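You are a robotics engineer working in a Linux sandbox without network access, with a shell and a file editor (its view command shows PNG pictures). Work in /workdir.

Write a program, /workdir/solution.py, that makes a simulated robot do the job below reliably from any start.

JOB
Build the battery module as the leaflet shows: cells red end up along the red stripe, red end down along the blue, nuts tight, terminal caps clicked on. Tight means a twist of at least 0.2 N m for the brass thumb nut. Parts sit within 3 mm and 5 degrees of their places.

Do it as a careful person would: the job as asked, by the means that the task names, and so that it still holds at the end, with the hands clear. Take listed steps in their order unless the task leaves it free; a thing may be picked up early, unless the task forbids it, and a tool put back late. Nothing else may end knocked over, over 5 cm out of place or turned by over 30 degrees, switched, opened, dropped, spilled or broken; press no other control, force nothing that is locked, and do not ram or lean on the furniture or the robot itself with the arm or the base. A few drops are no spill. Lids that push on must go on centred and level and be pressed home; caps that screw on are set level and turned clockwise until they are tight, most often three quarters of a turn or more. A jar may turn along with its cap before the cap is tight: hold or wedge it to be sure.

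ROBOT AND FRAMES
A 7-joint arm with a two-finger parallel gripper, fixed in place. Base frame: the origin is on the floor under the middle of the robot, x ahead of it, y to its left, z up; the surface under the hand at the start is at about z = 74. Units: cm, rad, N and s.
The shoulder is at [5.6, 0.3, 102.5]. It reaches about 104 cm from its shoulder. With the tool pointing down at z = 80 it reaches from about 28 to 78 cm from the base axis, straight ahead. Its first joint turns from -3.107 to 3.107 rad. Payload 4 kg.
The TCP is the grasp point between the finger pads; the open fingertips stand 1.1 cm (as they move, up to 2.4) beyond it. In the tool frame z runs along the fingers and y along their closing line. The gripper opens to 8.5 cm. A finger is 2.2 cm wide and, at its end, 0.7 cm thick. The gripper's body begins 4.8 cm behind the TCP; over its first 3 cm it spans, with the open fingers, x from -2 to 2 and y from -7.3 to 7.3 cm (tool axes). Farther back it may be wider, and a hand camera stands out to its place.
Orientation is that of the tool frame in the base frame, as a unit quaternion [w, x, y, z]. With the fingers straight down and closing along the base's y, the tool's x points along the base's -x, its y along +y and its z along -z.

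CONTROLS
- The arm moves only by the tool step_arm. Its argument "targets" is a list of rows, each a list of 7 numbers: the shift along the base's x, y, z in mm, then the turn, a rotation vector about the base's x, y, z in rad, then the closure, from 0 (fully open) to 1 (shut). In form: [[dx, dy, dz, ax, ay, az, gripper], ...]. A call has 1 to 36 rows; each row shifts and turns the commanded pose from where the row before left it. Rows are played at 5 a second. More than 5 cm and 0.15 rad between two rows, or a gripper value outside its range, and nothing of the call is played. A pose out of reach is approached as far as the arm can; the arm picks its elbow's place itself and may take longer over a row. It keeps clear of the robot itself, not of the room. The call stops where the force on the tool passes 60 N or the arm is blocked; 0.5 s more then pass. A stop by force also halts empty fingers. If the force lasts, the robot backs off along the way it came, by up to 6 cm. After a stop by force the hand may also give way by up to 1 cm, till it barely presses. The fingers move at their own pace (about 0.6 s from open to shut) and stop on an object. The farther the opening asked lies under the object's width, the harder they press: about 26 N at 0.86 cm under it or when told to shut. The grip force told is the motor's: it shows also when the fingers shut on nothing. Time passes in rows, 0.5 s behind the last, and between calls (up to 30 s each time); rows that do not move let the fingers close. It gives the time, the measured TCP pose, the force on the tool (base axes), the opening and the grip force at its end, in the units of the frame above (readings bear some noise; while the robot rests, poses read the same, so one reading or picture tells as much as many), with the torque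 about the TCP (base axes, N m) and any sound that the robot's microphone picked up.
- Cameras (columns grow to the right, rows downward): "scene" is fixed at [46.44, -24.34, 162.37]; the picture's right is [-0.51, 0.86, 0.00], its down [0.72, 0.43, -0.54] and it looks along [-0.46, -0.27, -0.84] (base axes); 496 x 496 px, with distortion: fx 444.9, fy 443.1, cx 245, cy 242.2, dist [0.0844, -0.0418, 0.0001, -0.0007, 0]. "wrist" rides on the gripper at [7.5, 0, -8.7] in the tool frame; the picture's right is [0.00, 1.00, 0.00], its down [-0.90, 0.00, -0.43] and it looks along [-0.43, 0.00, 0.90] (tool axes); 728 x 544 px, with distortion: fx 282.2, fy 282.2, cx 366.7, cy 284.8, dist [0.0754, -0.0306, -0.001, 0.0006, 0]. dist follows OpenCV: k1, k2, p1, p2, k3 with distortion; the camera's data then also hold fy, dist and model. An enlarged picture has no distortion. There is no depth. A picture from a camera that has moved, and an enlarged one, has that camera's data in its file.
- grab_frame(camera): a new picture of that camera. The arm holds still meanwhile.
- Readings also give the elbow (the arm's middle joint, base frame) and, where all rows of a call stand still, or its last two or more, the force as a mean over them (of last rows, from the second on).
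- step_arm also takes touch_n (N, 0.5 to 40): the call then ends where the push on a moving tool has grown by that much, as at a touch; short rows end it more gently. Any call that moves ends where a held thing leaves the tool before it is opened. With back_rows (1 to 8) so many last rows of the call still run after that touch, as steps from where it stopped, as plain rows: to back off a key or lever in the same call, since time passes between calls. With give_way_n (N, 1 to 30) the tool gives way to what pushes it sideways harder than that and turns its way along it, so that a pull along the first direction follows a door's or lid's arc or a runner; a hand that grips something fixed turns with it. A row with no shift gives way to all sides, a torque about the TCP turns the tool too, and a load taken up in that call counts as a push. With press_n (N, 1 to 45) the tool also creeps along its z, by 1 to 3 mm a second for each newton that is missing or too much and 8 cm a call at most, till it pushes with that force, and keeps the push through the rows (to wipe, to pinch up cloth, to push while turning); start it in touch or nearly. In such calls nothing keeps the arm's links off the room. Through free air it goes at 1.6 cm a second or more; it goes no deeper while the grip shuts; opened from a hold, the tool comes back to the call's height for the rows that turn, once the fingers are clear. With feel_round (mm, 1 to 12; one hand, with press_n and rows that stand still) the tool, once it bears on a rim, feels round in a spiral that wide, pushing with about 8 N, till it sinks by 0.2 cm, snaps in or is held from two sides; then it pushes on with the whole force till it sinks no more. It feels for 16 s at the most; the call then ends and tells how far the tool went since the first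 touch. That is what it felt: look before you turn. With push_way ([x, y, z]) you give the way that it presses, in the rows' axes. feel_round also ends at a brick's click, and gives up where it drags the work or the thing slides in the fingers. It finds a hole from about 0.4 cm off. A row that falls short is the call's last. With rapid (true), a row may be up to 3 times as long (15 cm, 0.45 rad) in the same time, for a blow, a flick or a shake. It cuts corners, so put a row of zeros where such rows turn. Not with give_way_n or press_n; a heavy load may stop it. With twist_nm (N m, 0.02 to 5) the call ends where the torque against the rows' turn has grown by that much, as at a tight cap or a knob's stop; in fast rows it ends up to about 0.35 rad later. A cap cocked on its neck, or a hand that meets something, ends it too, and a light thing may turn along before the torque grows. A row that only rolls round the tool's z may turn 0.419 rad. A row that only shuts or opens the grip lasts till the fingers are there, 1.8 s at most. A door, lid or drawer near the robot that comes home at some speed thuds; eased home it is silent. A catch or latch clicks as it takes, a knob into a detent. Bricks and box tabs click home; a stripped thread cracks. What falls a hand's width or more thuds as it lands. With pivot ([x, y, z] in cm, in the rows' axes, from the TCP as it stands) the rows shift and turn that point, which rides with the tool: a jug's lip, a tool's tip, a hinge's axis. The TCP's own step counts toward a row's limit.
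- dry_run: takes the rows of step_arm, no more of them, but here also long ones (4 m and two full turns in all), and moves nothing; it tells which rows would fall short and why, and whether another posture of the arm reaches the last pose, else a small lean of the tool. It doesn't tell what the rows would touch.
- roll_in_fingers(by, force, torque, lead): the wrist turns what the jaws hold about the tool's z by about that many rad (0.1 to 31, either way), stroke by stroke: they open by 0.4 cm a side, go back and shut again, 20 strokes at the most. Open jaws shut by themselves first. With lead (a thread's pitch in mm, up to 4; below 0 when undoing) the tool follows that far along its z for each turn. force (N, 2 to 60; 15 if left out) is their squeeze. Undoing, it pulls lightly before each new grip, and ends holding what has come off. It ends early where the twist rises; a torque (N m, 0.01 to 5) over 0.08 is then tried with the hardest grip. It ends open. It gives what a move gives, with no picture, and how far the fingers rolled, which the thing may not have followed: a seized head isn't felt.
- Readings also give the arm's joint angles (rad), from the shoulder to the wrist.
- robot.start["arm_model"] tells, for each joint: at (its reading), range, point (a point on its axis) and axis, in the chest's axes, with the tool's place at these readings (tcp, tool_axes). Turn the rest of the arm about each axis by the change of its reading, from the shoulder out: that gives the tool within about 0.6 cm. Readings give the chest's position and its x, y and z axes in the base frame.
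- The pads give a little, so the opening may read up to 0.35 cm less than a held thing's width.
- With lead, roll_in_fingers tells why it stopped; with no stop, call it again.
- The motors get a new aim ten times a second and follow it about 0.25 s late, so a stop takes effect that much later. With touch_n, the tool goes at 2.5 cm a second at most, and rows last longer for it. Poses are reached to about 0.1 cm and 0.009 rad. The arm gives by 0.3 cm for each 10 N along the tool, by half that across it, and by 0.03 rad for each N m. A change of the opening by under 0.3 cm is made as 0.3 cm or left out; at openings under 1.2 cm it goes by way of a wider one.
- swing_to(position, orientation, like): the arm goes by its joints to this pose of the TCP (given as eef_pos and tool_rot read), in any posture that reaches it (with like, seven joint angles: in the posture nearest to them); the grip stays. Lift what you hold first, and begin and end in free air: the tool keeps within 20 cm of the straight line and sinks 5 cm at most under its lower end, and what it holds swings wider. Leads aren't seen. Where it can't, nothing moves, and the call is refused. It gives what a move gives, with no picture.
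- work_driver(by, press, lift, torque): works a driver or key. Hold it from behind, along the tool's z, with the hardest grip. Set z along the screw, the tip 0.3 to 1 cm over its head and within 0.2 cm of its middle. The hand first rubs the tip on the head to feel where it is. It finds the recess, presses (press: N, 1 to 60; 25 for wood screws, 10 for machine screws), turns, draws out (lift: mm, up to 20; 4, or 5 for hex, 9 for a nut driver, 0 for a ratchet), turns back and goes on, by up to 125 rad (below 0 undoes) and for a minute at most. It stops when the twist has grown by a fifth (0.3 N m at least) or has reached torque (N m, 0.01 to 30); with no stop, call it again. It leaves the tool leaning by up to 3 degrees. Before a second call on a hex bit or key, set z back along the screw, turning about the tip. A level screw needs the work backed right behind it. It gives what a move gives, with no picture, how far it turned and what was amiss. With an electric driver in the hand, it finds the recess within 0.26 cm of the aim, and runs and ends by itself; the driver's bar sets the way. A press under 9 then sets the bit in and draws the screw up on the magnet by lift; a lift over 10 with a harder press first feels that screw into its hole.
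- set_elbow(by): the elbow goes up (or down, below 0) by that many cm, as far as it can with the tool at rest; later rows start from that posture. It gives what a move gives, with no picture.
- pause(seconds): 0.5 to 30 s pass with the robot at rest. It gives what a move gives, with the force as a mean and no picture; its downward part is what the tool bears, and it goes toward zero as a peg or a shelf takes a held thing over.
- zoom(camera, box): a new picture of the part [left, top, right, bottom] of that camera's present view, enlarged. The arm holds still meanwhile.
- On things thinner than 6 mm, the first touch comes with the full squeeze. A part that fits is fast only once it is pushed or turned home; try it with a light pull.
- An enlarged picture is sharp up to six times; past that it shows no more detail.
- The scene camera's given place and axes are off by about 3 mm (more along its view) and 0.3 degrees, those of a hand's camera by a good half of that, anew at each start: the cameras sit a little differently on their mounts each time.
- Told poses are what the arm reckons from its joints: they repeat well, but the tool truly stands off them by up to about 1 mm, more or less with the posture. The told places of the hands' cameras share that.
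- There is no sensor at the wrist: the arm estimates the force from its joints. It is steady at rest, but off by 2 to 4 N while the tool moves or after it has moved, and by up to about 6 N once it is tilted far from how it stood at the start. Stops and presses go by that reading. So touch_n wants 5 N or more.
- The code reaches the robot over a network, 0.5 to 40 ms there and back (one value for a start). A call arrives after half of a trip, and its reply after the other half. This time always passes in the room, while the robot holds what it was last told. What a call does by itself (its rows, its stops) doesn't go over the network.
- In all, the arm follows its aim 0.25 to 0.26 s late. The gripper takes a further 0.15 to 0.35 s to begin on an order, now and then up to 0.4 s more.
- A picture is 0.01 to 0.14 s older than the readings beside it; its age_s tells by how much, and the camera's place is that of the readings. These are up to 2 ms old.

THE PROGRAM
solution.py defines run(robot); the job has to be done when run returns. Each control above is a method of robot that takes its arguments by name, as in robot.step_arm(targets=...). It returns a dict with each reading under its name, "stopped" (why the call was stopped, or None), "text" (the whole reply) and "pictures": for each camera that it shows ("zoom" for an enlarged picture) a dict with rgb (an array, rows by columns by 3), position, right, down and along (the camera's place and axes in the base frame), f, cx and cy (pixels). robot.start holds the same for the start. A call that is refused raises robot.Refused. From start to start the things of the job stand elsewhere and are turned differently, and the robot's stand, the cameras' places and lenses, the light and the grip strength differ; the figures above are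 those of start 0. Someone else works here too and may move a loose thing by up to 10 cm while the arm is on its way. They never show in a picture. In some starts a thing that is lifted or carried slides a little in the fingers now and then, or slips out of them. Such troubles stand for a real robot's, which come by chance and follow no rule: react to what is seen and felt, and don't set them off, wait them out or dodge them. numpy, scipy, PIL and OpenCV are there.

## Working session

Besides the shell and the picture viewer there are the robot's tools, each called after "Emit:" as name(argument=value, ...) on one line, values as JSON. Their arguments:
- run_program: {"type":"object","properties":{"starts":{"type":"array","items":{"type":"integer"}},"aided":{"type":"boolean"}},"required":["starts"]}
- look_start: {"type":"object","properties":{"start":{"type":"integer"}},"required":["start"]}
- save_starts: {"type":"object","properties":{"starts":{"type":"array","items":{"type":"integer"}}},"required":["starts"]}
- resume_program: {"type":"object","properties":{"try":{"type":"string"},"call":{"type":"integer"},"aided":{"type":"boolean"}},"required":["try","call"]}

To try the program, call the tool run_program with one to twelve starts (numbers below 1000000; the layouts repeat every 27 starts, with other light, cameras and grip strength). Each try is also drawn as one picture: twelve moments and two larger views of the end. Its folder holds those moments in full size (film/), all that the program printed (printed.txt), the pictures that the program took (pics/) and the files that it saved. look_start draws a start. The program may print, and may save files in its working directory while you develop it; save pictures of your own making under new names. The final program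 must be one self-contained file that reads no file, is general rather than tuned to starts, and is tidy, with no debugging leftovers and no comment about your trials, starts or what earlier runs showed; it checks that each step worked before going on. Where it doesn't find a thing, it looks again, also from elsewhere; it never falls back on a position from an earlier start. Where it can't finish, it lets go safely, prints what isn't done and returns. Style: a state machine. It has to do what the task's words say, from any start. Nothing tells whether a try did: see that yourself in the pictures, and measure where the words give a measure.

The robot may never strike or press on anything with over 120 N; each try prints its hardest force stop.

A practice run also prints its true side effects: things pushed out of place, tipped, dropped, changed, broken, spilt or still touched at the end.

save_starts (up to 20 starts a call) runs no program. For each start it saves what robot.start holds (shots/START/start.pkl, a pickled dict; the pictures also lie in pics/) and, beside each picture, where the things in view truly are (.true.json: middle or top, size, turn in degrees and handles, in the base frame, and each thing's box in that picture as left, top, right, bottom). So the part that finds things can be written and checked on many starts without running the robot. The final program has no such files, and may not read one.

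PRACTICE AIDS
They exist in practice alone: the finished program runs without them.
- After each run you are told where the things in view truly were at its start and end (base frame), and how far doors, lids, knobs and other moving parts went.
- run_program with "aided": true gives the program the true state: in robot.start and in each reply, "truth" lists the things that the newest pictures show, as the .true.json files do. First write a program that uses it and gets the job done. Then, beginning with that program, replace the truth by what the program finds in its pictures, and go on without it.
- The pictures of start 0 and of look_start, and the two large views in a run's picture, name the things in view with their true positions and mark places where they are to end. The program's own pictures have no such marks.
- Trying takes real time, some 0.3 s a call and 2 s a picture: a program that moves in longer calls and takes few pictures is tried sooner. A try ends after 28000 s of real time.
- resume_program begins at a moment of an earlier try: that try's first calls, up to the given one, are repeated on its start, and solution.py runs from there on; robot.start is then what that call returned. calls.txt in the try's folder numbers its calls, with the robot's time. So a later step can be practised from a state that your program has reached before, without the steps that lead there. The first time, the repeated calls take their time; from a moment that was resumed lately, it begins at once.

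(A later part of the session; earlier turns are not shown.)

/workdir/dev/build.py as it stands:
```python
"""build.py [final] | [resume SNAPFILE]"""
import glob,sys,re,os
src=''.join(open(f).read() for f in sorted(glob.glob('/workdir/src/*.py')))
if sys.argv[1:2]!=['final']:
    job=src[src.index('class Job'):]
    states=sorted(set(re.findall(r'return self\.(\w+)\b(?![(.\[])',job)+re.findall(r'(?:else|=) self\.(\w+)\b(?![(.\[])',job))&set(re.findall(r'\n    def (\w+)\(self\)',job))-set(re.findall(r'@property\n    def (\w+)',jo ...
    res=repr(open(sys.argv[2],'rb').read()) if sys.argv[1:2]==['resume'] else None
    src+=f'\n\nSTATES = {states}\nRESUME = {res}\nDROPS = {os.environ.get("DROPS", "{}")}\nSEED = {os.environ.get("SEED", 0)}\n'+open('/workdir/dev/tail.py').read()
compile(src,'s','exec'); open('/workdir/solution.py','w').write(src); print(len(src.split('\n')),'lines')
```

Emit:
run_program(starts=[466,467,468,469,470,471,472,473,474,475,476,477])

```text
start 466: the program ran to its end; ended at 1345 s after 533 calls; force stops 0; side effects: none; picture: runs/041_start466/film.png
truly, at the start (base frame, cm): module base middle [65.3, -14.7, 79.0], turned -161.0 degrees; cooling plate middle [54.9, 7.7, 75.3], turned 89.0 degrees; upper cell frame middle [59.8, -40.8, 76.6], turned 55.0 degrees; clamp plate middle [72.1, -36.3, 75.6], turned -86.0 degrees; round battery cell middle [64.5, 22.2, 77.6], turned -114.0 degrees; round battery cell middle [63.0, 18.9, 77.6], turned -114.0 degrees; round battery cell middle [61.5, 15.6, 77.6], turned -114.0 degrees; round battery cell middle [50.2, 10.7, 77.2], turned 38.0 degrees; round battery cell middle [68.8, 20.2, 77.6], turned -114.0 degrees; round battery cell middle [67.4, 16.9, 77.6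], turned -114.0 degrees; round battery cell middle [65.9, 13.6, 77.6], turned -114.0 degrees; round battery cell middle [64.4, 10.3, 77.6], turned -114.0 degrees; nickel bus bar middle [43.0, -44.1, 75.3], turned 47.0 degrees; copper bus bar middle [44.2, -5.1, 75.3], turned -67.0 degrees; red terminal cap middle [60.8, -26.7, 74.8], turned -97.0 degrees; black terminal cap middle [41.2, -13.5, 74.8], turned 153.0 degrees
truly, at the end (base frame, cm): module base middle [65.3, -14.7, 79.0], turned -161.0 degrees; upper cell frame middle [65.3, -14.6, 82.6], turned 19.0 degrees; clamp plate middle [65.3, -14.7, 82.7], turned 19.0 degrees; round battery cell middle [64.6, -16.8, 78.7], turned -131.0 degrees; round battery cell middle [67.1, -16.0, 78.7], turned -67.0 degrees; round battery cell middle [69.6, -15.1, 78.7], turned -161.0 degrees; round battery cell middle [62.2, -17.6, 78.7], turned -162.0 degrees; nickel bus bar middle [64.8, -12.9, 83.3], turned -161.0 degrees; copper bus bar middle [65.9, -16.3, 83.3], turned -161.0 degrees; red terminal cap middle [62.3, -13.8, 84.4], turned -33.0 degrees; black terminal cap middle [68.4, -15.5, 84.3], turned 158.0 degrees; brass thumb nut middle [58.1, -17.1, 83.8], turned -11.0 degrees; brass thumb nut middle [72.5, -12.2, 83.8], turned 110.0 degrees; battery module leaflet middle [91.7, -5.7, 87.3], turned -93.0 degrees; plate rest middle [67.2, -36.6, 74.6], turned -86.0 degrees; graded cell holder middle [64.4, 16.2, 75.2], turned -114.0 degrees
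[26] Setback in bring: injected drop
[490] Setback in bring: injected drop
[534] The module is built.

start 467: the program ran to its end; ended at 1493 s after 595 calls; force stops 0; side effects: none; picture: runs/041_start467/film.png
truly, at the start (base frame, cm): module base middle [53.2, -12.2, 79.0], turned 74.0 degrees; cooling plate middle [78.1, -37.0, 75.3], turned 42.0 degrees; upper cell frame middle [47.4, -49.9, 75.6], turned 109.0 degrees; clamp plate middle [37.6, -65.4, 75.6], turned -138.0 degrees; round battery cell middle [62.6, -24.7, 77.6], turned -131.0 degrees; round battery cell middle [60.2, -27.4, 77.6], turned -131.0 degrees; round battery cell middle [57.9, -30.1, 77.6], turned -131.0 degrees; round battery cell middle [60.5, -42.8, 77.2], turned 77.0 degrees; round battery cell middle [66.2, -27.8, 77.6], turned -131.0 degrees; round battery cell middle [63.9, -30.6, 77.6], turned -131.0 degrees; round battery cell middle [61.5, -33.3, 77.6], turned -131.0 degrees; round battery cell middle [59.1, -36.0, 77.6], turned -131.0 degrees; nickel bus bar middle [33.9, -36.9, 75.3], turned 134.0 degrees; copper bus bar middle [46.4, -33.8, 75.3], turned 47.0 degrees; red terminal cap middle [22.5, -50.2, 74.8], turned 148.0 degrees; black terminal cap middle [41.3, -48.1, 74.8], turned -116.0 degrees
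truly, at the end (base frame, cm): module base middle [53.2, -12.2, 79.0], turned 74.0 degrees; upper cell frame middle [53.2, -12.2, 82.6], turned 74.0 degrees; clamp plate middle [53.2, -12.2, 82.7], turned 75.0 degrees; round battery cell middle [53.9, -16.4, 78.7], turned -106.0 degrees; round battery cell middle [51.8, -10.5, 78.7], turned -105.0 degrees; round battery cell middle [52.5, -8.0, 78.7], turned 85.0 degrees; round battery cell middle [51.1, -13.0, 78.7], turned -106.0 degrees; round battery cell middle [50.4, -15.5, 78.7], turned 61.0 degrees; copper bus bar middle [51.5, -11.7, 83.3], turned 74.0 degrees; red terminal cap middle [55.7, -10.2, 84.4], turned -42.0 degrees; black terminal cap middle [50.8, -14.2, 84.3], turned -127.0 degrees; brass thumb nut middle [51.2, -19.5, 83.8], turned -55.0 degrees; brass thumb nut middle [55.2, -4.9, 83.8], turned -49.0 degrees; graded cell holder middle [60.9, -30.3, 75.2], turned -131.0 degrees
[27] Setback in bring: injected drop
[42] Setback in set_down: stopped in row 6: the held thing left the tool; the commanded pose is now the measured one
[166] Setback in take: stopped in row 5: the held thing left the tool; the commanded pose is now the measured one
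[180] Setback in take: stopped in row 5: the held thing left the tool; the commanded pose is now the measured one
[322] Setback in bring: injected drop
[411] Setback in bring: injected drop
[499] Setback in bring: injected drop
[552] Setback in bring: injected drop
[568] Setback in bring: the part has shifted in the fingers
[596] The module is built.

start 468: the program ran to its end; ended at 1395 s after 542 calls; force stops 0; side effects: none; picture: runs/041_start468/film.png
truly, at the start (base frame, cm): module base middle [0.2, -62.3, 79.0], turned 144.0 degrees; cooling plate middle [23.9, -67.1, 75.3], turned -6.0 degrees; upper cell frame middle [-27.2, -53.1, 75.6], turned 130.0 degrees; clamp plate middle [-21.6, -70.4, 75.6], turned -177.0 degrees; round battery cell middle [26.4, -54.2, 77.6], turned -180.0 degrees; round battery cell middle [19.6, -43.3, 77.2], turned -55.0 degrees; round battery cell middle [19.2, -54.3, 77.6], turned -180.0 degrees; round battery cell middle [-0.6, -40.0, 77.2], turned -83.0 degrees; round battery cell middle [26.4, -59.0, 77.6], turned -180.0 degrees; round battery cell middle [22.8, -59.0, 77.6], turned -180.0 degrees; round battery cell middle [19.2, -59.1, 77.6], turned -180.0 degrees; round battery cell middle [15.6, -59.1, 77.6], turned -180.0 degrees; nickel bus bar middle [5.6, -34.7, 75.3], turned -17.0 degrees; copper bus bar middle [-1.9, -49.7, 75.3], turned 178.0 degrees; red terminal cap middle [-14.9, -33.3, 74.8], turned -73.0 degrees; black terminal cap middle [-28.9, -41.4, 74.8], turned -74.0 degrees
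truly, at the end (base frame, cm): module base middle [0.2, -62.3, 79.0], turned 144.0 degrees; cooling plate middle [0.2, -62.3, 78.9], turned -36.0 degrees; upper cell frame middle [0.2, -62.3, 82.6], turned 144.0 degrees; clamp plate middle [0.3, -62.3, 82.7], turned -36.0 degrees; round battery cell middle [0.2, -60.0, 78.7], turned -172.0 degrees; round battery cell middle [2.3, -66.0, 78.7], turned -130.0 degrees; round battery cell middle [-4.0, -61.4, 78.7], turned -157.0 degrees; round battery cell middle [-1.9, -58.5, 78.7], turned -74.0 degrees; round battery cell middle [0.2, -64.5, 78.7], turned 174.0 degrees; round battery cell middle [2.3, -61.6, 78.7], turned 143.0 degrees; round battery cell middle [4.4, -63.1, 78.7], turned -171.0 degrees; round battery cell middle [-1.9, -62.9, 78.7], turned 144.0 degrees; nickel bus bar middle [1.3, -60.9, 83.3], turned 144.0 degrees; copper bus bar middle [-0.8, -63.7, 83.3], turned 143.0 degrees; red terminal cap middle [-0.8, -59.3, 84.4], turned -58.0 degrees; black terminal cap middle [1.2, -65.3, 84.3], turned -16.0 degrees
[260] Setback in take: the part is not between the fingers
[313] Setback in bring: injected drop
[427] Setback in bring: injected drop
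[480] Setback in bring: injected drop
[543] The module is built.

start 469: the program ran to its end; ended at 1326 s after 534 calls; force stops 0; side effects: none; picture: runs/041_start469/film.png
truly, at the start (base frame, cm): module base middle [44.0, -60.0, 79.0], turned 78.0 degrees; cooling plate middle [73.6, -37.4, 75.3], turned 124.0 degrees; upper cell frame middle [18.6, -72.9, 76.3], turned -113.0 degrees; clamp plate middle [30.6, -82.7, 75.6], turned -126.0 degrees; round battery cell middle [61.0, -37.6, 77.6], turned -156.0 degrees; round battery cell middle [57.7, -39.1, 77.6], turned -156.0 degrees; round battery cell middle [54.4, -40.6, 77.6], turned -156.0 degrees; round battery cell middle [35.7, -40.0, 77.2], turned -180.0 degrees; round battery cell middle [62.9, -42.0, 77.6], turned -156.0 degrees; round battery cell middle [59.7, -43.4, 77.6], turned -156.0 degrees; round battery cell middle [56.4, -44.9, 77.6], turned -156.0 degrees; round battery cell middle [53.1, -46.4, 77.6], turned -156.0 degrees; nickel bus bar middle [3.8, -67.5, 75.3], turned 0.0 degrees; copper bus bar middle [8.9, -56.4, 75.3], turned -173.0 degrees; red terminal cap middle [21.9, -42.1, 74.8], turned -29.0 degrees; black terminal cap middle [36.4, -45.8, 74.8], turned -147.0 degrees
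truly, at the end (base frame, cm): module base middle [40.0, -54.6, 79.0], turned 61.0 degrees; upper cell frame middle [40.0, -54.6, 82.6], turned -119.0 degrees; clamp plate middle [40.0, -54.6, 82.7], turned -119.0 degrees; round battery cell middle [39.1, -52.6, 78.7], turned -149.0 degrees; round battery cell middle [36.5, -57.1, 78.7], turned 35.0 degrees; round battery cell middle [37.8, -54.8, 78.7], turned 91.0 degrees; round battery cell middle [39.7, -58.9, 78.7], turned -179.0 degrees; round battery cell middle [40.3, -50.3, 78.7], turned -134.0 degrees; copper bus bar middle [38.4, -53.7, 83.3], turned 61.0 degrees; red terminal cap middle [42.9, -53.2, 84.4], turned 93.0 degrees; black terminal cap middle [37.2, -56.0, 84.3], turned -157.0 degrees; brass thumb nut middle [43.7, -47.9, 83.8], turned -156.0 degrees; brass thumb nut middle [36.3, -61.2, 83.8], turned -175.0 degrees; graded cell holder middle [57.0, -42.0, 75.2], turned -156.0 degrees; plate rest middle [26.5, -79.7, 74.6], turned -126.0 degrees; battery module leaflet middle [64.6, -73.0, 87.3], turned -138.0 degrees
[265] Setback in bring: injected drop
[439] Setback in bring: injected drop
[474] Setback in bring: injected drop
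[535] The module is built.

start 470: the program ran to its end; ended at 1218 s after 490 calls; force stops 0; side effects: none; picture: runs/041_start470/film.png
truly, at the start (base frame, cm): module base middle [44.2, -53.0, 79.0], turned -141.0 degrees; cooling plate middle [39.4, -25.1, 75.3], turned 118.0 degrees; upper cell frame middle [27.5, -72.6, 76.8], turned -132.0 degrees; clamp plate middle [34.6, -78.9, 75.6], turned -132.0 degrees; round battery cell middle [68.2, -29.8, 77.6], turned -168.0 degrees; round battery cell middle [64.7, -30.6, 77.6], turned -168.0 degrees; round battery cell middle [61.2, -31.3, 77.6], turned -168.0 degrees; round battery cell middle [26.8, -49.4, 77.2], turned -124.0 degrees; round battery cell middle [69.2, -34.5, 77.6], turned -168.0 degrees; round battery cell middle [65.7, -35.3, 77.6], turned -168.0 degrees; round battery cell middle [62.2, -36.0, 77.6], turned -168.0 degrees; round battery cell middle [58.7, -36.8, 77.6], turned -168.0 degrees; nickel bus bar middle [9.4, -65.9, 75.3], turned 58.0 degrees; copper bus bar middle [53.8, -59.7, 75.3], turned 69.0 degrees; red terminal cap middle [16.9, -58.0, 74.8], turned 106.0 degrees; black terminal cap middle [16.0, -53.6, 74.8], turned 22.0 degrees
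truly, at the end (base frame, cm): module base middle [44.2, -53.0, 79.0], turned -141.0 degrees; upper cell frame middle [44.2, -52.9, 82.6], turned -141.0 degrees; clamp plate middle [44.2, -52.9, 82.7], turned -141.0 degrees; round battery cell middle [42.1, -52.4, 78.7], turned 143.0 degrees; round battery cell middle [44.1, -50.8, 78.7], turned -171.0 degrees; round battery cell middle [46.4, -53.6, 78.7], turned -171.0 degrees; round battery cell middle [42.3, -56.8, 78.7], turned 99.0 degrees; round battery cell middle [44.3, -55.2, 78.7], turned 71.0 degrees; round battery cell middle [40.1, -54.0, 78.7], turned 144.0 degrees; round battery cell middle [46.1, -49.1, 78.7], turned -156.0 degrees; round battery cell middle [48.4, -51.9, 78.7], turned 39.0 degrees; nickel bus bar middle [43.1, -51.5, 83.3], turned -141.0 degrees; copper bus bar middle [45.4, -54.3, 83.3], turned -141.0 degrees; red terminal cap middle [41.1, -53.2, 84.4], turned 98.0 degrees; black terminal cap middle [47.4, -52.7, 84.3], turned 92.0 degrees; brass thumb nut middle [38.3, -57.7, 83.8], turned 97.0 degrees
[391] Setback in bring: injected drop
[465] Setback in bring: injected drop
[491] The module is built.

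start 471: the program ran to its end; ended at 1264 s after 502 calls; force stops 0; side effects: none; picture: runs/041_start471/film.png
truly, at the start (base frame, cm): module base middle [68.4, 1.9, 79.0], turned 109.0 degrees; cooling plate middle [37.7, 16.6, 75.3], turned -90.0 degrees; upper cell frame middle [44.2, -7.1, 75.6], turned 104.0 degrees; clamp plate middle [71.7, -21.2, 75.6], turned -91.0 degrees; round battery cell middle [63.5, 34.4, 77.6], turned -116.0 degrees; round battery cell middle [61.9, 31.2, 77.6], turned -116.0 degrees; round battery cell middle [60.3, 27.9, 77.6], turned -116.0 degrees; round battery cell middle [46.4, 18.4, 77.2], turned -169.0 degrees; round battery cell middle [67.8, 32.3, 77.6], turned -116.0 degrees; round battery cell middle [66.2, 29.0, 77.6], turned -116.0 degrees; round battery cell middle [64.6, 25.8, 77.6], turned -116.0 degrees; round battery cell middle [63.0, 22.6, 77.6], turned -116.0 degrees; nickel bus bar middle [44.8, -20.9, 75.3], turned 9.0 degrees; copper bus bar middle [57.2, -31.1, 75.3], turned 176.0 degrees; red terminal cap middle [55.6, -11.5, 74.8], turned -112.0 degrees; black terminal cap middle [56.2, -2.1, 74.8], turned 132.0 degrees
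truly, at the end (base frame, cm): module base middle [68.4, 1.9, 79.0], turned 109.0 degrees; cooling plate middle [68.5, 1.9, 78.9], turned 109.0 degrees; upper cell frame middle [68.5, 1.9, 82.6], turned 109.0 degrees; clamp plate middle [68.5, 1.9, 82.7], turned 109.0 degrees; round battery cell middle [66.3, 2.5, 78.7], turned 139.0 degrees; round battery cell middle [68.0, -2.4, 78.7], turned 141.0 degrees; round battery cell middle [67.2, 0.1, 78.7], turned 139.0 degrees; round battery cell middle [71.4, -1.2, 78.7], turned -161.0 degrees; round battery cell middle [65.5, 5.0, 78.7], turned 109.0 degrees; copper bus bar middle [66.8, 1.3, 83.3], turned 109.0 degrees; red terminal cap middle [69.3, 4.9, 84.4], turned -126.0 degrees; black terminal cap middle [67.6, -1.2, 84.3], turned 92.0 degrees; brass thumb nut middle [66.0, 9.1, 83.8], turned -7.0 degrees; brass thumb nut middle [70.9, -5.3, 83.8], turned -47.0 degrees; battery module leaflet middle [90.5, 0.9, 87.3], turned -85.0 degrees; plate rest middle [66.7, -21.0, 74.6], turned -91.0 degrees
[310] Setback in bring: injected drop
[400] Setback in bring: injected drop
[477] Setback in bring: injected drop
[503] The module is built.

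start 472: the program ran to its end; ended at 1336 s after 516 calls; force stops 0; side effects: none; picture: runs/041_start472/film.png
truly, at the start (base frame, cm): module base middle [56.2, -52.7, 79.0], turned -111.0 degrees; cooling plate middle [77.6, -39.9, 75.3], turned 11.0 degrees; upper cell frame middle [37.8, -65.6, 76.8], turned -170.0 degrees; clamp plate middle [39.5, -75.0, 75.6], turned -170.0 degrees; round battery cell middle [58.4, -26.3, 77.6], turned -140.0 degrees; round battery cell middle [55.7, -28.7, 77.6], turned -140.0 degrees; round battery cell middle [52.9, -31.0, 77.6], turned -140.0 degrees; round battery cell middle [42.5, -38.1, 77.2], turned -123.0 degrees; round battery cell middle [61.5, -30.0, 77.6], turned -140.0 degrees; round battery cell middle [58.8, -32.3, 77.6], turned -140.0 degrees; round battery cell middle [56.0, -34.6, 77.6], turned -140.0 degrees; round battery cell middle [53.3, -37.0, 77.6], turned -140.0 degrees; nickel bus bar middle [22.9, -48.8, 75.3], turned 102.0 degrees; copper bus bar middle [27.1, -61.1, 75.3], turned -127.0 degrees; red terminal cap middle [41.7, -47.3, 74.8], turned 75.0 degrees; black terminal cap middle [37.8, -50.3, 74.8], turned -137.0 degrees
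truly, at the end (base frame, cm): module base middle [48.8, -48.3, 79.0], turned -161.0 degrees; upper cell frame middle [48.9, -48.3, 82.6], turned -161.0 degrees; clamp plate middle [48.9, -48.3, 82.7], turned -161.0 degrees; round battery cell middle [44.6, -47.9, 78.7], turned -162.0 degrees; round battery cell middle [47.0, -47.0, 78.7], turned -101.0 degrees; round battery cell middle [50.7, -49.6, 78.7], turned -132.0 degrees; round battery cell middle [53.1, -48.8, 78.7], turned 96.0 degrees; round battery cell middle [48.2, -50.5, 78.7], turned -131.0 degrees; round battery cell middle [49.5, -46.2, 78.7], turned -161.0 degrees; round battery cell middle [52.0, -45.4, 78.7], turned -131.0 degrees; round battery cell middle [45.7, -51.3, 78.7], turned -162.0 degrees; nickel bus bar middle [48.3, -46.6, 83.3], turned -161.0 degrees; copper bus bar middle [49.4, -50.0, 83.3], turned -161.0 degrees; red terminal cap middle [45.8, -47.4, 84.4], turned 102.0 degrees; black terminal cap middle [51.9, -49.2, 84.3], turned -104.0 degrees; brass thumb nut middle [41.6, -50.7, 83.8], turned -126.0 degrees
[30] Setback in set_down: stopped in row 11: the held thing left the tool; the commanded pose is now the measured one
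[64] Setback in bring: injected drop
[454] Setback in bring: injected drop
[489] Setback in bring: injected drop
[517] The module is built.

start 473: the program ran to its end; ended at 1522 s after 576 calls; force stops 0; side effects: none; picture: runs/041_start473/film.png
truly, at the start (base frame, cm): module base middle [63.8, -3.5, 79.0], turned 78.0 degrees; cooling plate middle [69.0, 26.7, 75.3], turned -80.0 degrees; upper cell frame middle [64.4, -34.8, 76.8], turned -81.0 degrees; clamp plate middle [73.8, -33.3, 75.6], turned -81.0 degrees; round battery cell middle [57.1, 25.3, 77.6], turned -91.0 degrees; round battery cell middle [57.0, 21.7, 77.6], turned -91.0 degrees; round battery cell middle [56.9, 18.1, 77.6], turned -91.0 degrees; round battery cell middle [47.7, 7.7, 77.2], turned 72.0 degrees; round battery cell middle [61.9, 25.2, 77.6], turned -91.0 degrees; round battery cell middle [61.8, 21.6, 77.6], turned -91.0 degrees; round battery cell middle [61.7, 18.0, 77.6], turned -91.0 degrees; round battery cell middle [61.7, 14.4, 77.6], turned -91.0 degrees; nickel bus bar middle [42.0, -9.7, 75.3], turned -41.0 degrees; copper bus bar middle [54.0, -36.0, 75.3], turned -86.0 degrees; red terminal cap middle [57.0, -25.9, 74.8], turned 16.0 degrees; black terminal cap middle [53.8, -11.7, 74.8], turned 50.0 degrees
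truly, at the end (base frame, cm): module base middle [63.9, -3.5, 79.0], turned 78.0 degrees; upper cell frame middle [63.9, -3.5, 82.6], turned -102.0 degrees; clamp plate middle [63.9, -3.5, 82.7], turned 78.0 degrees; round battery cell middle [64.8, -7.7, 78.7], turned -27.0 degrees; round battery cell middle [61.8, -4.5, 78.7], turned -72.0 degrees; round battery cell middle [62.9, 0.6, 78.7], turned -38.0 degrees; round battery cell middle [62.4, -1.9, 78.7], turned -92.0 degrees; round battery cell middle [61.3, -7.0, 78.7], turned -102.0 degrees; copper bus bar middle [62.1, -3.2, 83.3], turned 78.0 degrees; red terminal cap middle [66.2, -1.4, 84.3], turned -109.0 degrees; black terminal cap middle [61.6, -5.7, 84.3], turned -167.0 degrees; brass thumb nut middle [65.4, 3.9, 83.8], turned -7.0 degrees; brass thumb nut middle [62.3, -11.0, 83.8], turned -21.0 degrees; battery module leaflet middle [85.2, 0.1, 87.3], turned -91.0 degrees; graded cell holder middle [59.4, 19.8, 75.2], turned -91.0 degrees; plate rest middle [68.9, -34.1, 74.6], turned -81.0 degrees
[149] Setback in bring: stopped in row 11: the held thing left the tool; the commanded pose is now the measured one
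[270] Setback in take: stopped in row 3: the held thing left the tool; the commanded pose is now the measured one
[284] Setback in take: stopped in row 3: the held thing left the tool; the commanded pose is now the measured one
[362] Setback in bring: injected drop
[468] Setback in bring: injected drop
[529] Setback in bring: injected drop
[577] The module is built.

start 474: the program ran to its end; ended at 1203 s after 482 calls; force stops 0; side effects: none; picture: runs/041_start474/film.png
truly, at the start (base frame, cm): module base middle [48.7, -46.5, 79.0], turned 141.0 degrees; cooling plate middle [61.7, -41.1, 75.3], turned 90.0 degrees; upper cell frame middle [19.2, -74.8, 76.5], turned -145.0 degrees; clamp plate middle [34.0, -74.8, 75.6], turned -132.0 degrees; round battery cell middle [57.8, -24.4, 77.6], turned -166.0 degrees; round battery cell middle [54.3, -25.3, 77.6], turned -166.0 degrees; round battery cell middle [50.9, -26.2, 77.6], turned -166.0 degrees; round battery cell middle [30.0, -53.0, 77.2], turned 42.0 degrees; round battery cell middle [59.0, -29.1, 77.6], turned -166.0 degrees; round battery cell middle [55.5, -30.0, 77.6], turned -166.0 degrees; round battery cell middle [52.0, -30.9, 77.6], turned -166.0 degrees; round battery cell middle [48.6, -31.8, 77.6], turned -166.0 degrees; nickel bus bar middle [16.8, -64.5, 75.3], turned -115.0 degrees; copper bus bar middle [7.6, -46.8, 75.3], turned 35.0 degrees; red terminal cap middle [24.7, -56.2, 74.8], turned -139.0 degrees; black terminal cap middle [21.5, -53.5, 74.8], turned 116.0 degrees
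truly, at the end (base frame, cm): module base middle [47.5, -44.9, 79.0], turned 140.0 degrees; cooling plate middle [47.5, -44.9, 78.9], turned 141.0 degrees; upper cell frame middle [47.5, -44.9, 82.6], turned 140.0 degrees; clamp plate middle [47.5, -44.9, 82.7], turned -40.0 degrees; round battery cell middle [47.3, -47.1, 78.7], turned 170.0 degrees; round battery cell middle [49.3, -48.8, 78.7], turned -159.0 degrees; round battery cell middle [45.3, -45.4, 78.7], turned 170.0 degrees; round battery cell middle [43.3, -43.8, 78.7], turned 140.0 degrees; nickel bus bar middle [48.6, -43.5, 83.3], turned 140.0 degrees; copper bus bar middle [46.3, -46.3, 83.3], turned 140.0 degrees; red terminal cap middle [46.7, -41.9, 84.4], turned -80.0 degrees; black terminal cap middle [48.3, -47.9, 84.3], turned 126.0 degrees; brass thumb nut middle [41.6, -40.0, 83.8], turned -47.0 degrees; brass thumb nut middle [53.3, -49.8, 83.8], turned 131.0 degrees; graded cell holder middle [53.2, -28.1, 75.2], turned -166.0 degrees; battery module leaflet middle [63.3, -72.2, 87.3], turned -136.0 degrees
[404] Setback in bring: injected drop
[456] Setback in bring: injected drop
[483] The module is built.

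start 475: the program ran to its end; ended at 1278 s after 520 calls; force stops 0; side effects: none; picture: runs/041_start475/film.png
truly, at the start (base frame, cm): module base middle [49.8, -49.5, 79.0], turned 55.0 degrees; cooling plate middle [30.7, -25.0, 75.3], turned -146.0 degrees; upper cell frame middle [26.1, -61.2, 76.8], turned -132.0 degrees; clamp plate middle [33.1, -67.6, 75.6], turned -132.0 degrees; round battery cell middle [55.4, -21.2, 77.6], turned -136.0 degrees; round battery cell middle [52.8, -23.7, 77.6], turned -136.0 degrees; round battery cell middle [50.2, -26.2, 77.6], turned -136.0 degrees; round battery cell middle [36.7, -31.1, 77.2], turned 65.0 degrees; round battery cell middle [58.7, -24.6, 77.6], turned -136.0 degrees; round battery cell middle [56.1, -27.1, 77.6], turned -136.0 degrees; round battery cell middle [53.5, -29.6, 77.6], turned -136.0 degrees; round battery cell middle [50.9, -32.1, 77.6], turned -136.0 degrees; nickel bus bar middle [21.6, -42.6, 75.3], turned 107.0 degrees; copper bus bar middle [8.6, -45.8, 75.3], turned -178.0 degrees; red terminal cap middle [26.3, -51.5, 74.8], turned 60.0 degrees; black terminal cap middle [45.7, -39.4, 74.8], turned -115.0 degrees
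truly, at the end (base frame, cm): module base middle [49.2, -49.0, 79.0], turned 49.0 degrees; cooling plate middle [49.2, -49.1, 78.9], turned 49.0 degrees; upper cell frame middle [49.2, -49.1, 82.6], turned -131.0 degrees; clamp plate middle [49.2, -49.1, 82.7], turned -131.0 degrees; round battery cell middle [47.0, -48.8, 78.7], turned -162.0 degrees; round battery cell middle [45.3, -50.8, 78.7], turned 177.0 degrees; round battery cell middle [48.7, -46.9, 78.7], turned -162.0 degrees; round battery cell middle [50.4, -44.9, 78.7], turned -131.0 degrees; copper bus bar middle [47.8, -47.9, 83.3], turned 49.0 degrees; red terminal cap middle [52.3, -48.3, 84.4], turned 92.0 degrees; black terminal cap middle [46.1, -49.8, 84.3], turned -66.0 degrees; brass thumb nut middle [54.2, -43.3, 83.8], turned -102.0 degrees; brass thumb nut middle [44.2, -54.8, 83.8], turned 82.0 degrees; battery module leaflet middle [57.7, -73.9, 87.3], turned -129.0 degrees; plate rest middle [29.4, -64.2, 74.6], turned -132.0 degrees; graded cell holder middle [53.1, -26.6, 75.2], turned -136.0 degrees
[127] Setback in set_down: stopped in row 18: the held thing left the tool; the commanded pose is now the measured one
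[318] Setback in bring: stopped in row 3: the held thing left the tool; the commanded pose is now the measured one
[443] Setback in bring: injected drop
[495] Setback in bring: injected drop
[521] The module is built.

start 476: the program ran to its end; ended at 1152 s after 446 calls; force stops 0; side effects: none; picture: runs/041_start476/film.png
truly, at the start (base frame, cm): module base middle [66.1, -7.7, 79.0], turned 78.0 degrees; cooling plate middle [42.1, -4.1, 75.3], turned 25.0 degrees; upper cell frame middle [61.6, -34.7, 76.8], turned -69.0 degrees; clamp plate middle [70.5, -31.3, 75.6], turned -69.0 degrees; round battery cell middle [64.6, 20.3, 77.6], turned -56.0 degrees; round battery cell middle [66.6, 17.3, 77.6], turned -56.0 degrees; round battery cell middle [68.6, 14.4, 77.6], turned -56.0 degrees; round battery cell middle [55.5, 7.8, 77.2], turned -34.0 degrees; round battery cell middle [68.5, 23.0, 77.6], turned -56.0 degrees; round battery cell middle [70.6, 20.0, 77.6], turned -56.0 degrees; round battery cell middle [72.6, 17.0, 77.6], turned -56.0 degrees; round battery cell middle [74.6, 14.1, 77.6], turned -56.0 degrees; nickel bus bar middle [37.1, -15.1, 75.3], turned 75.0 degrees; copper bus bar middle [42.6, -36.9, 75.3], turned -63.0 degrees; red terminal cap middle [54.0, -16.5, 74.8], turned -54.0 degrees; black terminal cap middle [54.0, -11.7, 74.8], turned -127.0 degrees
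truly, at the end (base frame, cm): module base middle [66.1, -7.7, 79.0], turned 77.0 degrees; upper cell frame middle [66.2, -7.7, 82.6], turned -102.0 degrees; clamp plate middle [66.2, -7.7, 82.7], turned 78.0 degrees; round battery cell middle [67.1, -11.9, 78.7], turned -87.0 degrees; round battery cell middle [64.1, -8.6, 78.7], turned -73.0 degrees; round battery cell middle [65.3, -3.5, 78.7], turned 43.0 degrees; round battery cell middle [63.5, -11.1, 78.7], turned -72.0 degrees; round battery cell middle [64.7, -6.1, 78.7], turned 62.0 degrees; copper bus bar middle [64.4, -7.4, 83.3], turned 78.0 degrees; red terminal cap middle [68.5, -5.6, 84.4], turned 175.0 degrees; black terminal cap middle [63.9, -9.9, 84.3], turned -54.0 degrees; brass thumb nut middle [64.5, -15.1, 83.8], turned 99.0 degrees; brass thumb nut middle [67.8, -0.3, 83.8], turned 37.0 degrees; battery module leaflet middle [87.8, -17.2, 87.3], turned -89.0 degrees; plate rest middle [65.9, -33.1, 74.6], turned -69.0 degrees; graded cell holder middle [69.6, 17.2, 75.2], turned -56.0 degrees
[115] Setback in take: stopped in row 4: the held thing left the tool; the commanded pose is now the measured one
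[384] Setback in bring: injected drop
[447] The module is built.

start 477: the program ran to its end; ended at 1228 s after 490 calls; force stops 0; side effects: none; picture: runs/041_start477/film.png
truly, at the start (base frame, cm): module base middle [64.7, 3.4, 79.0], turned 79.0 degrees; cooling plate middle [40.8, 29.4, 75.3], turned 128.0 degrees; upper cell frame middle [59.9, -28.2, 76.8], turned 50.0 degrees; clamp plate middle [72.4, -26.6, 75.6], turned -108.0 degrees; round battery cell middle [65.8, 32.0, 77.6], turned -81.0 degrees; round battery cell middle [66.4, 28.4, 77.6], turned -81.0 degrees; round battery cell middle [67.0, 24.9, 77.6], turned -81.0 degrees; round battery cell middle [47.3, 9.7, 77.2], turned -101.0 degrees; round battery cell middle [70.5, 32.8, 77.6], turned -81.0 degrees; round battery cell middle [71.1, 29.2, 77.6], turned -81.0 degrees; round battery cell middle [71.7, 25.7, 77.6], turned -81.0 degrees; round battery cell middle [72.3, 22.1, 77.6], turned -81.0 degrees; nickel bus bar middle [40.4, -3.5, 75.3], turned -23.0 degrees; copper bus bar middle [43.8, -23.5, 75.3], turned -56.0 degrees; red terminal cap middle [49.9, 0.1, 74.8], turned 102.0 degrees; black terminal cap middle [40.6, -15.2, 74.8], turned 93.0 degrees
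truly, at the end (base frame, cm): module base middle [64.7, 3.4, 79.0], turned 79.0 degrees; upper cell frame middle [64.7, 3.4, 82.6], turned 79.0 degrees; clamp plate middle [64.7, 3.5, 82.7], turned -101.0 degrees; round battery cell middle [65.7, -0.8, 78.7], turned -71.0 degrees; round battery cell middle [62.2, 0.0, 78.7], turned -71.0 degrees; round battery cell middle [63.7, 7.6, 78.7], turned 20.0 degrees; round battery cell middle [63.2, 5.1, 78.7], turned -71.0 degrees; round battery cell middle [62.7, 2.5, 78.7], turned -72.0 degrees; copper bus bar middle [63.0, 3.8, 83.3], turned 79.0 degrees; red terminal cap middle [67.0, 5.6, 84.4], turned 116.0 degrees; black terminal cap middle [62.5, 1.2, 84.3], turned 41.0 degrees; brass thumb nut middle [66.2, 10.9, 83.8], turned 18.0 degrees; brass thumb nut middle [63.2, -4.0, 83.8], turned 38.0 degrees; battery module leaflet middle [90.2, 11.8, 87.3], turned -94.0 degrees; graded cell holder middle [69.0, 27.0, 75.2], turned -81.0 degrees; plate rest middle [67.6, -25.1, 74.6], turned -108.0 degrees
[244] Setback in bring: injected drop
[411] Setback in bring: injected drop
[446] Setback in bring: injected drop
[491] The module is built.
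```

```bash
cd /workdir && grep -c "INJECT" runs/041_*/log.txt | tr '\n' ' '; echo; cat dev/t_check.py; python dev/t_check.py runs/041_* ; for d in runs/041_*; do echo $d $(grep -o "twist[^;]*N m" $d/log.txt | grep -o "[0-9]\.[0-9]*" | tr '\n' ' '); done; grep -m3 "twist" runs/041_start466/log.txt | cut -c1-400
```

```text
runs/041_start466/log.txt:2 runs/041_start467/log.txt:5 runs/041_start468/log.txt:3 runs/041_start469/log.txt:3 runs/041_start470/log.txt:2 runs/041_start471/log.txt:3 runs/041_start472/log.txt:3 runs/041_start473/log.txt:3 runs/041_start474/log.txt:2 runs/041_start475/log.txt:2 runs/041_start476/log.txt:1 runs/041_start477/log.txt:3 
"""t_check.py run... : per run, the wrist view with the eight cells seated and the last wrist view"""
import sys,glob,json,numpy as np,cv2
from PIL import Image
def masks(f):
    im=np.array(Image.open(f).convert('RGB')); hsv=cv2.cvtColor(cv2.GaussianBlur(im,(0,0),1),cv2.COLOR_RGB2HSV).astype(int)
    h,s,v=hsv[...,0],hsv[...,1],hsv[...,2]
    return (h>5)&(h<18)&(s>110)&(v>90), v<60
def spot(f):
    j=json.load(open(f[:-4]+'.json')); return np.array(j['position']),np.array(j['along'])
rows=[]
for run in sys.argv[1:]:
    fs=sorted(glob.glob(run+'/pics/*_wrist.png')+glob.glob(run+'/pics/*_zoom.png'),key=lambda f:int(f.split('/')[-1].split('_')[0]))
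    zs=[i for i,f in enumerate(fs) if 'zoom' in f]
    k=next(i for i in zs[12:] if masks(fs[i])[0].mean()>0.06)
    ref=spot(fs[max(i for i in zs if i<k)])[0]; j=max(i for i in zs if i<k)
    cand=[f for f in fs[j+1:k] if 'wrist' in f]
    a=np.array(Image.open(cand[0]).convert('RGB'))[110:430,210:530]; b=np.array(Image.open([f for f in fs if 'wrist' in f][-1]).convert('RGB'))[40:480,145:585]
    im=np.vstack([cv2.resize(x,(300,300),interpolation=cv2.INTER_AREA) for x in ((a,b) if __import__('os').environ.get('END') else (a,))]); cv2.putText(im,run.split('/')[-1],(3,13),0,.45,(255,255,0),1,cv2.LINE_AA); rows.append(im)
while len(rows)%6: rows.append(rows[0]*0)
cv2.imwrite('/workdir/out/m.png',np.vstack([np.hstack(rows[i:i+6]) for i in range(0,len(rows),6)])[...,::-1])
runs/041_start466
runs/041_start467
runs/041_start468
runs/041_start469
runs/041_start470
runs/041_start471
runs/041_start472
runs/041_start473
runs/041_start474
runs/041_start475
runs/041_start476
runs/041_start477
[461 1099s]   roll_in_fingers {'by': 15.0, 'force': 30, 'lead': 1.0, 'torque': 0.32} p [72.51, -12.24, 85.69] F [-0.3, -0.7, -2.2] w 3.88 j37 0.1 -0.3 the twist at the wrist rose to the torque asked for  {'fingers rolled': 13.107, 'strokes': 7} 
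[462 1167s]   roll_in_fingers {'by': 3.0, 'force': 30, 'lead': 1.0, 'torque': 0.32} p [72.48, -12.19, 85.62] F [0.6, -1.1, -1.0] w 3.8 j37 0.1 -0.4 the twist at the wrist rose to the torque asked for  {'fingers rolled': 0.035, 'strokes': 2} 
[475 1194s]   roll_in_fingers {'by': 15.0, 'force': 30, 'lead': 1.0, 'torque': 0.32} p [58.12, -17.1, 85.84] F [-0.1, -0.7, -2.0] w 3.8 j37 0.2 -0.5 the twist at the wrist rose to the torque asked for  {'fingers rolled': 7.906, 'strokes': 5} 
```

View /workdir/out/m.png

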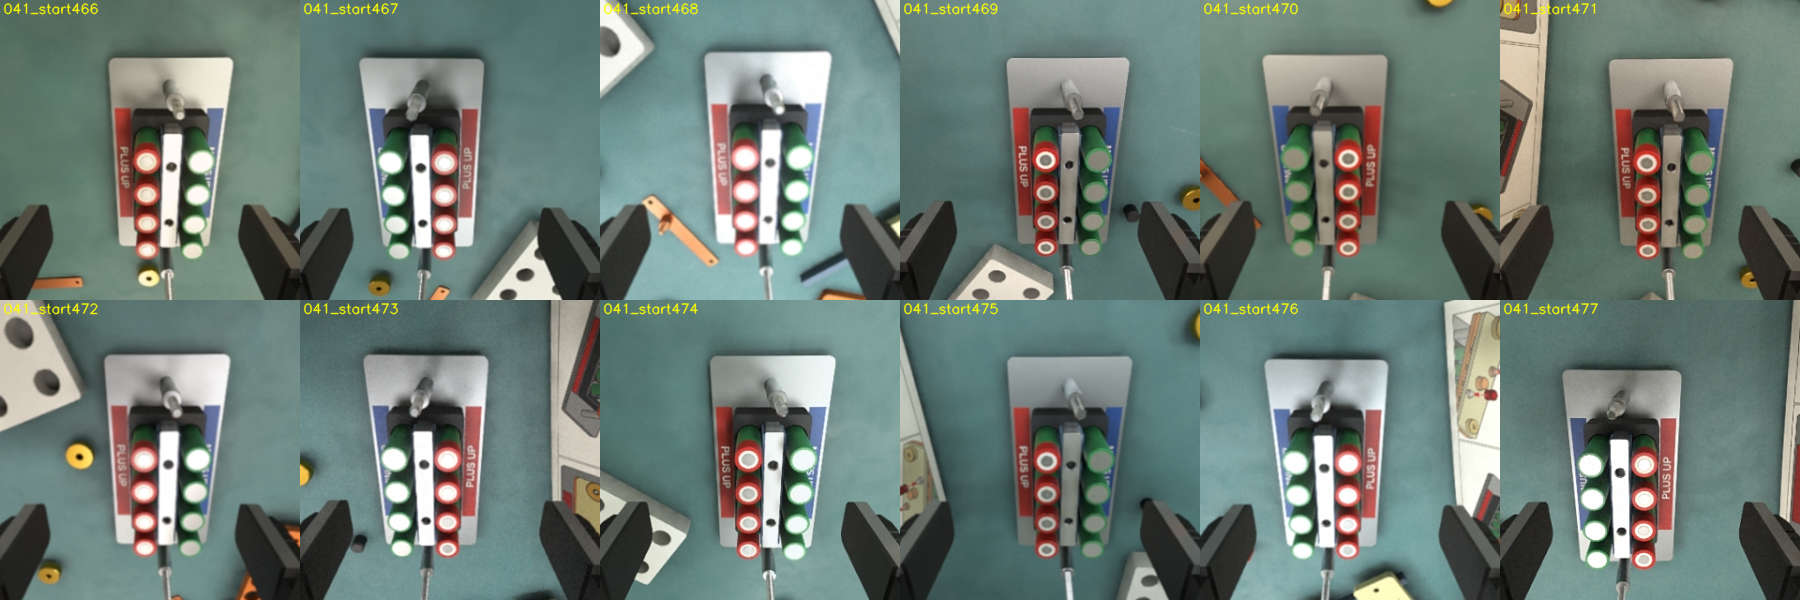

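```bash
cd /workdir && for d in runs/041_* ; do echo $d $(grep "roll_in_fingers.*'torque'" $d/log.txt | sed -E "s/.*'torque': ([0-9.]+).*j37 [-0-9. ]+(.*) \{'fingers.*/\1:\2|/" | sed 's/the twist at the wrist rose to the torque asked for/OK/' | cut -c1-60 | tr '\n' ' '); done; python dev/build.py final; awk 'length>120' solution.py; grep -n "open(\|pickle\|import \|_log\|truth" solution.py; python -m pyflakes solution.py 2>&1 | head; grep -n -i "start [0-9]\|trial\|earlier run\|TODO\|debug" solution.py
```

```text
runs/041_start466 0.32:OK | 0.32:OK | 0.32:OK | 0.32:OK |
runs/041_start467 0.32:OK | 0.32:OK | 0.32:OK | 0.32:OK |
runs/041_start468 0.32:OK | 0.32:| 0.32:| 0.28:OK | 0.32:it turns too hard, or the strokes slip, at about 0.26 N 0.32:OK |
runs/041_start469 0.32:OK | 0.32:OK | 0.32:it turns too hard, or the strokes slip, at about 0.31 N 0.32:OK |
runs/041_start470 0.32:OK | 0.32:OK | 0.32:OK | 0.32:OK |
runs/041_start471 0.32:OK | 0.32:OK | 0.32:it turns too hard, or the strokes slip, at about 0.31 N 0.32:OK |
runs/041_start472 0.32:OK | 0.32:| 0.32:OK | 0.32:it turns too hard, or the strokes slip, at about 0.31 N 0.32:| 0.32:OK |
runs/041_start473 0.32:OK | 0.32:OK | 0.32:it turns too hard, or the strokes slip, at about 0.31 N 0.32:OK |
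runs/041_start474 0.32:OK | 0.32:OK | 0.32:| 0.32:OK | 0.32:OK |
runs/041_start475 0.32:OK | 0.32:OK | 0.32:it turns too hard, or the strokes slip, at about 0.29 N 0.32:OK |
runs/041_start476 0.32:OK | 0.32:OK | 0.32:OK | 0.32:OK |
runs/041_start477 0.32:OK | 0.32:OK | 0.32:OK | 0.32:OK |
2911 lines
9:import functools
10:import itertools
11:import re
12:from dataclasses import dataclass, field, replace
14:import cv2
15:import numpy as np
16:from scipy.optimize import least_squares
17:from scipy.spatial import ConvexHull
18:from scipy.spatial.transform import Rotation
python3.13: No module named pyflakes
```

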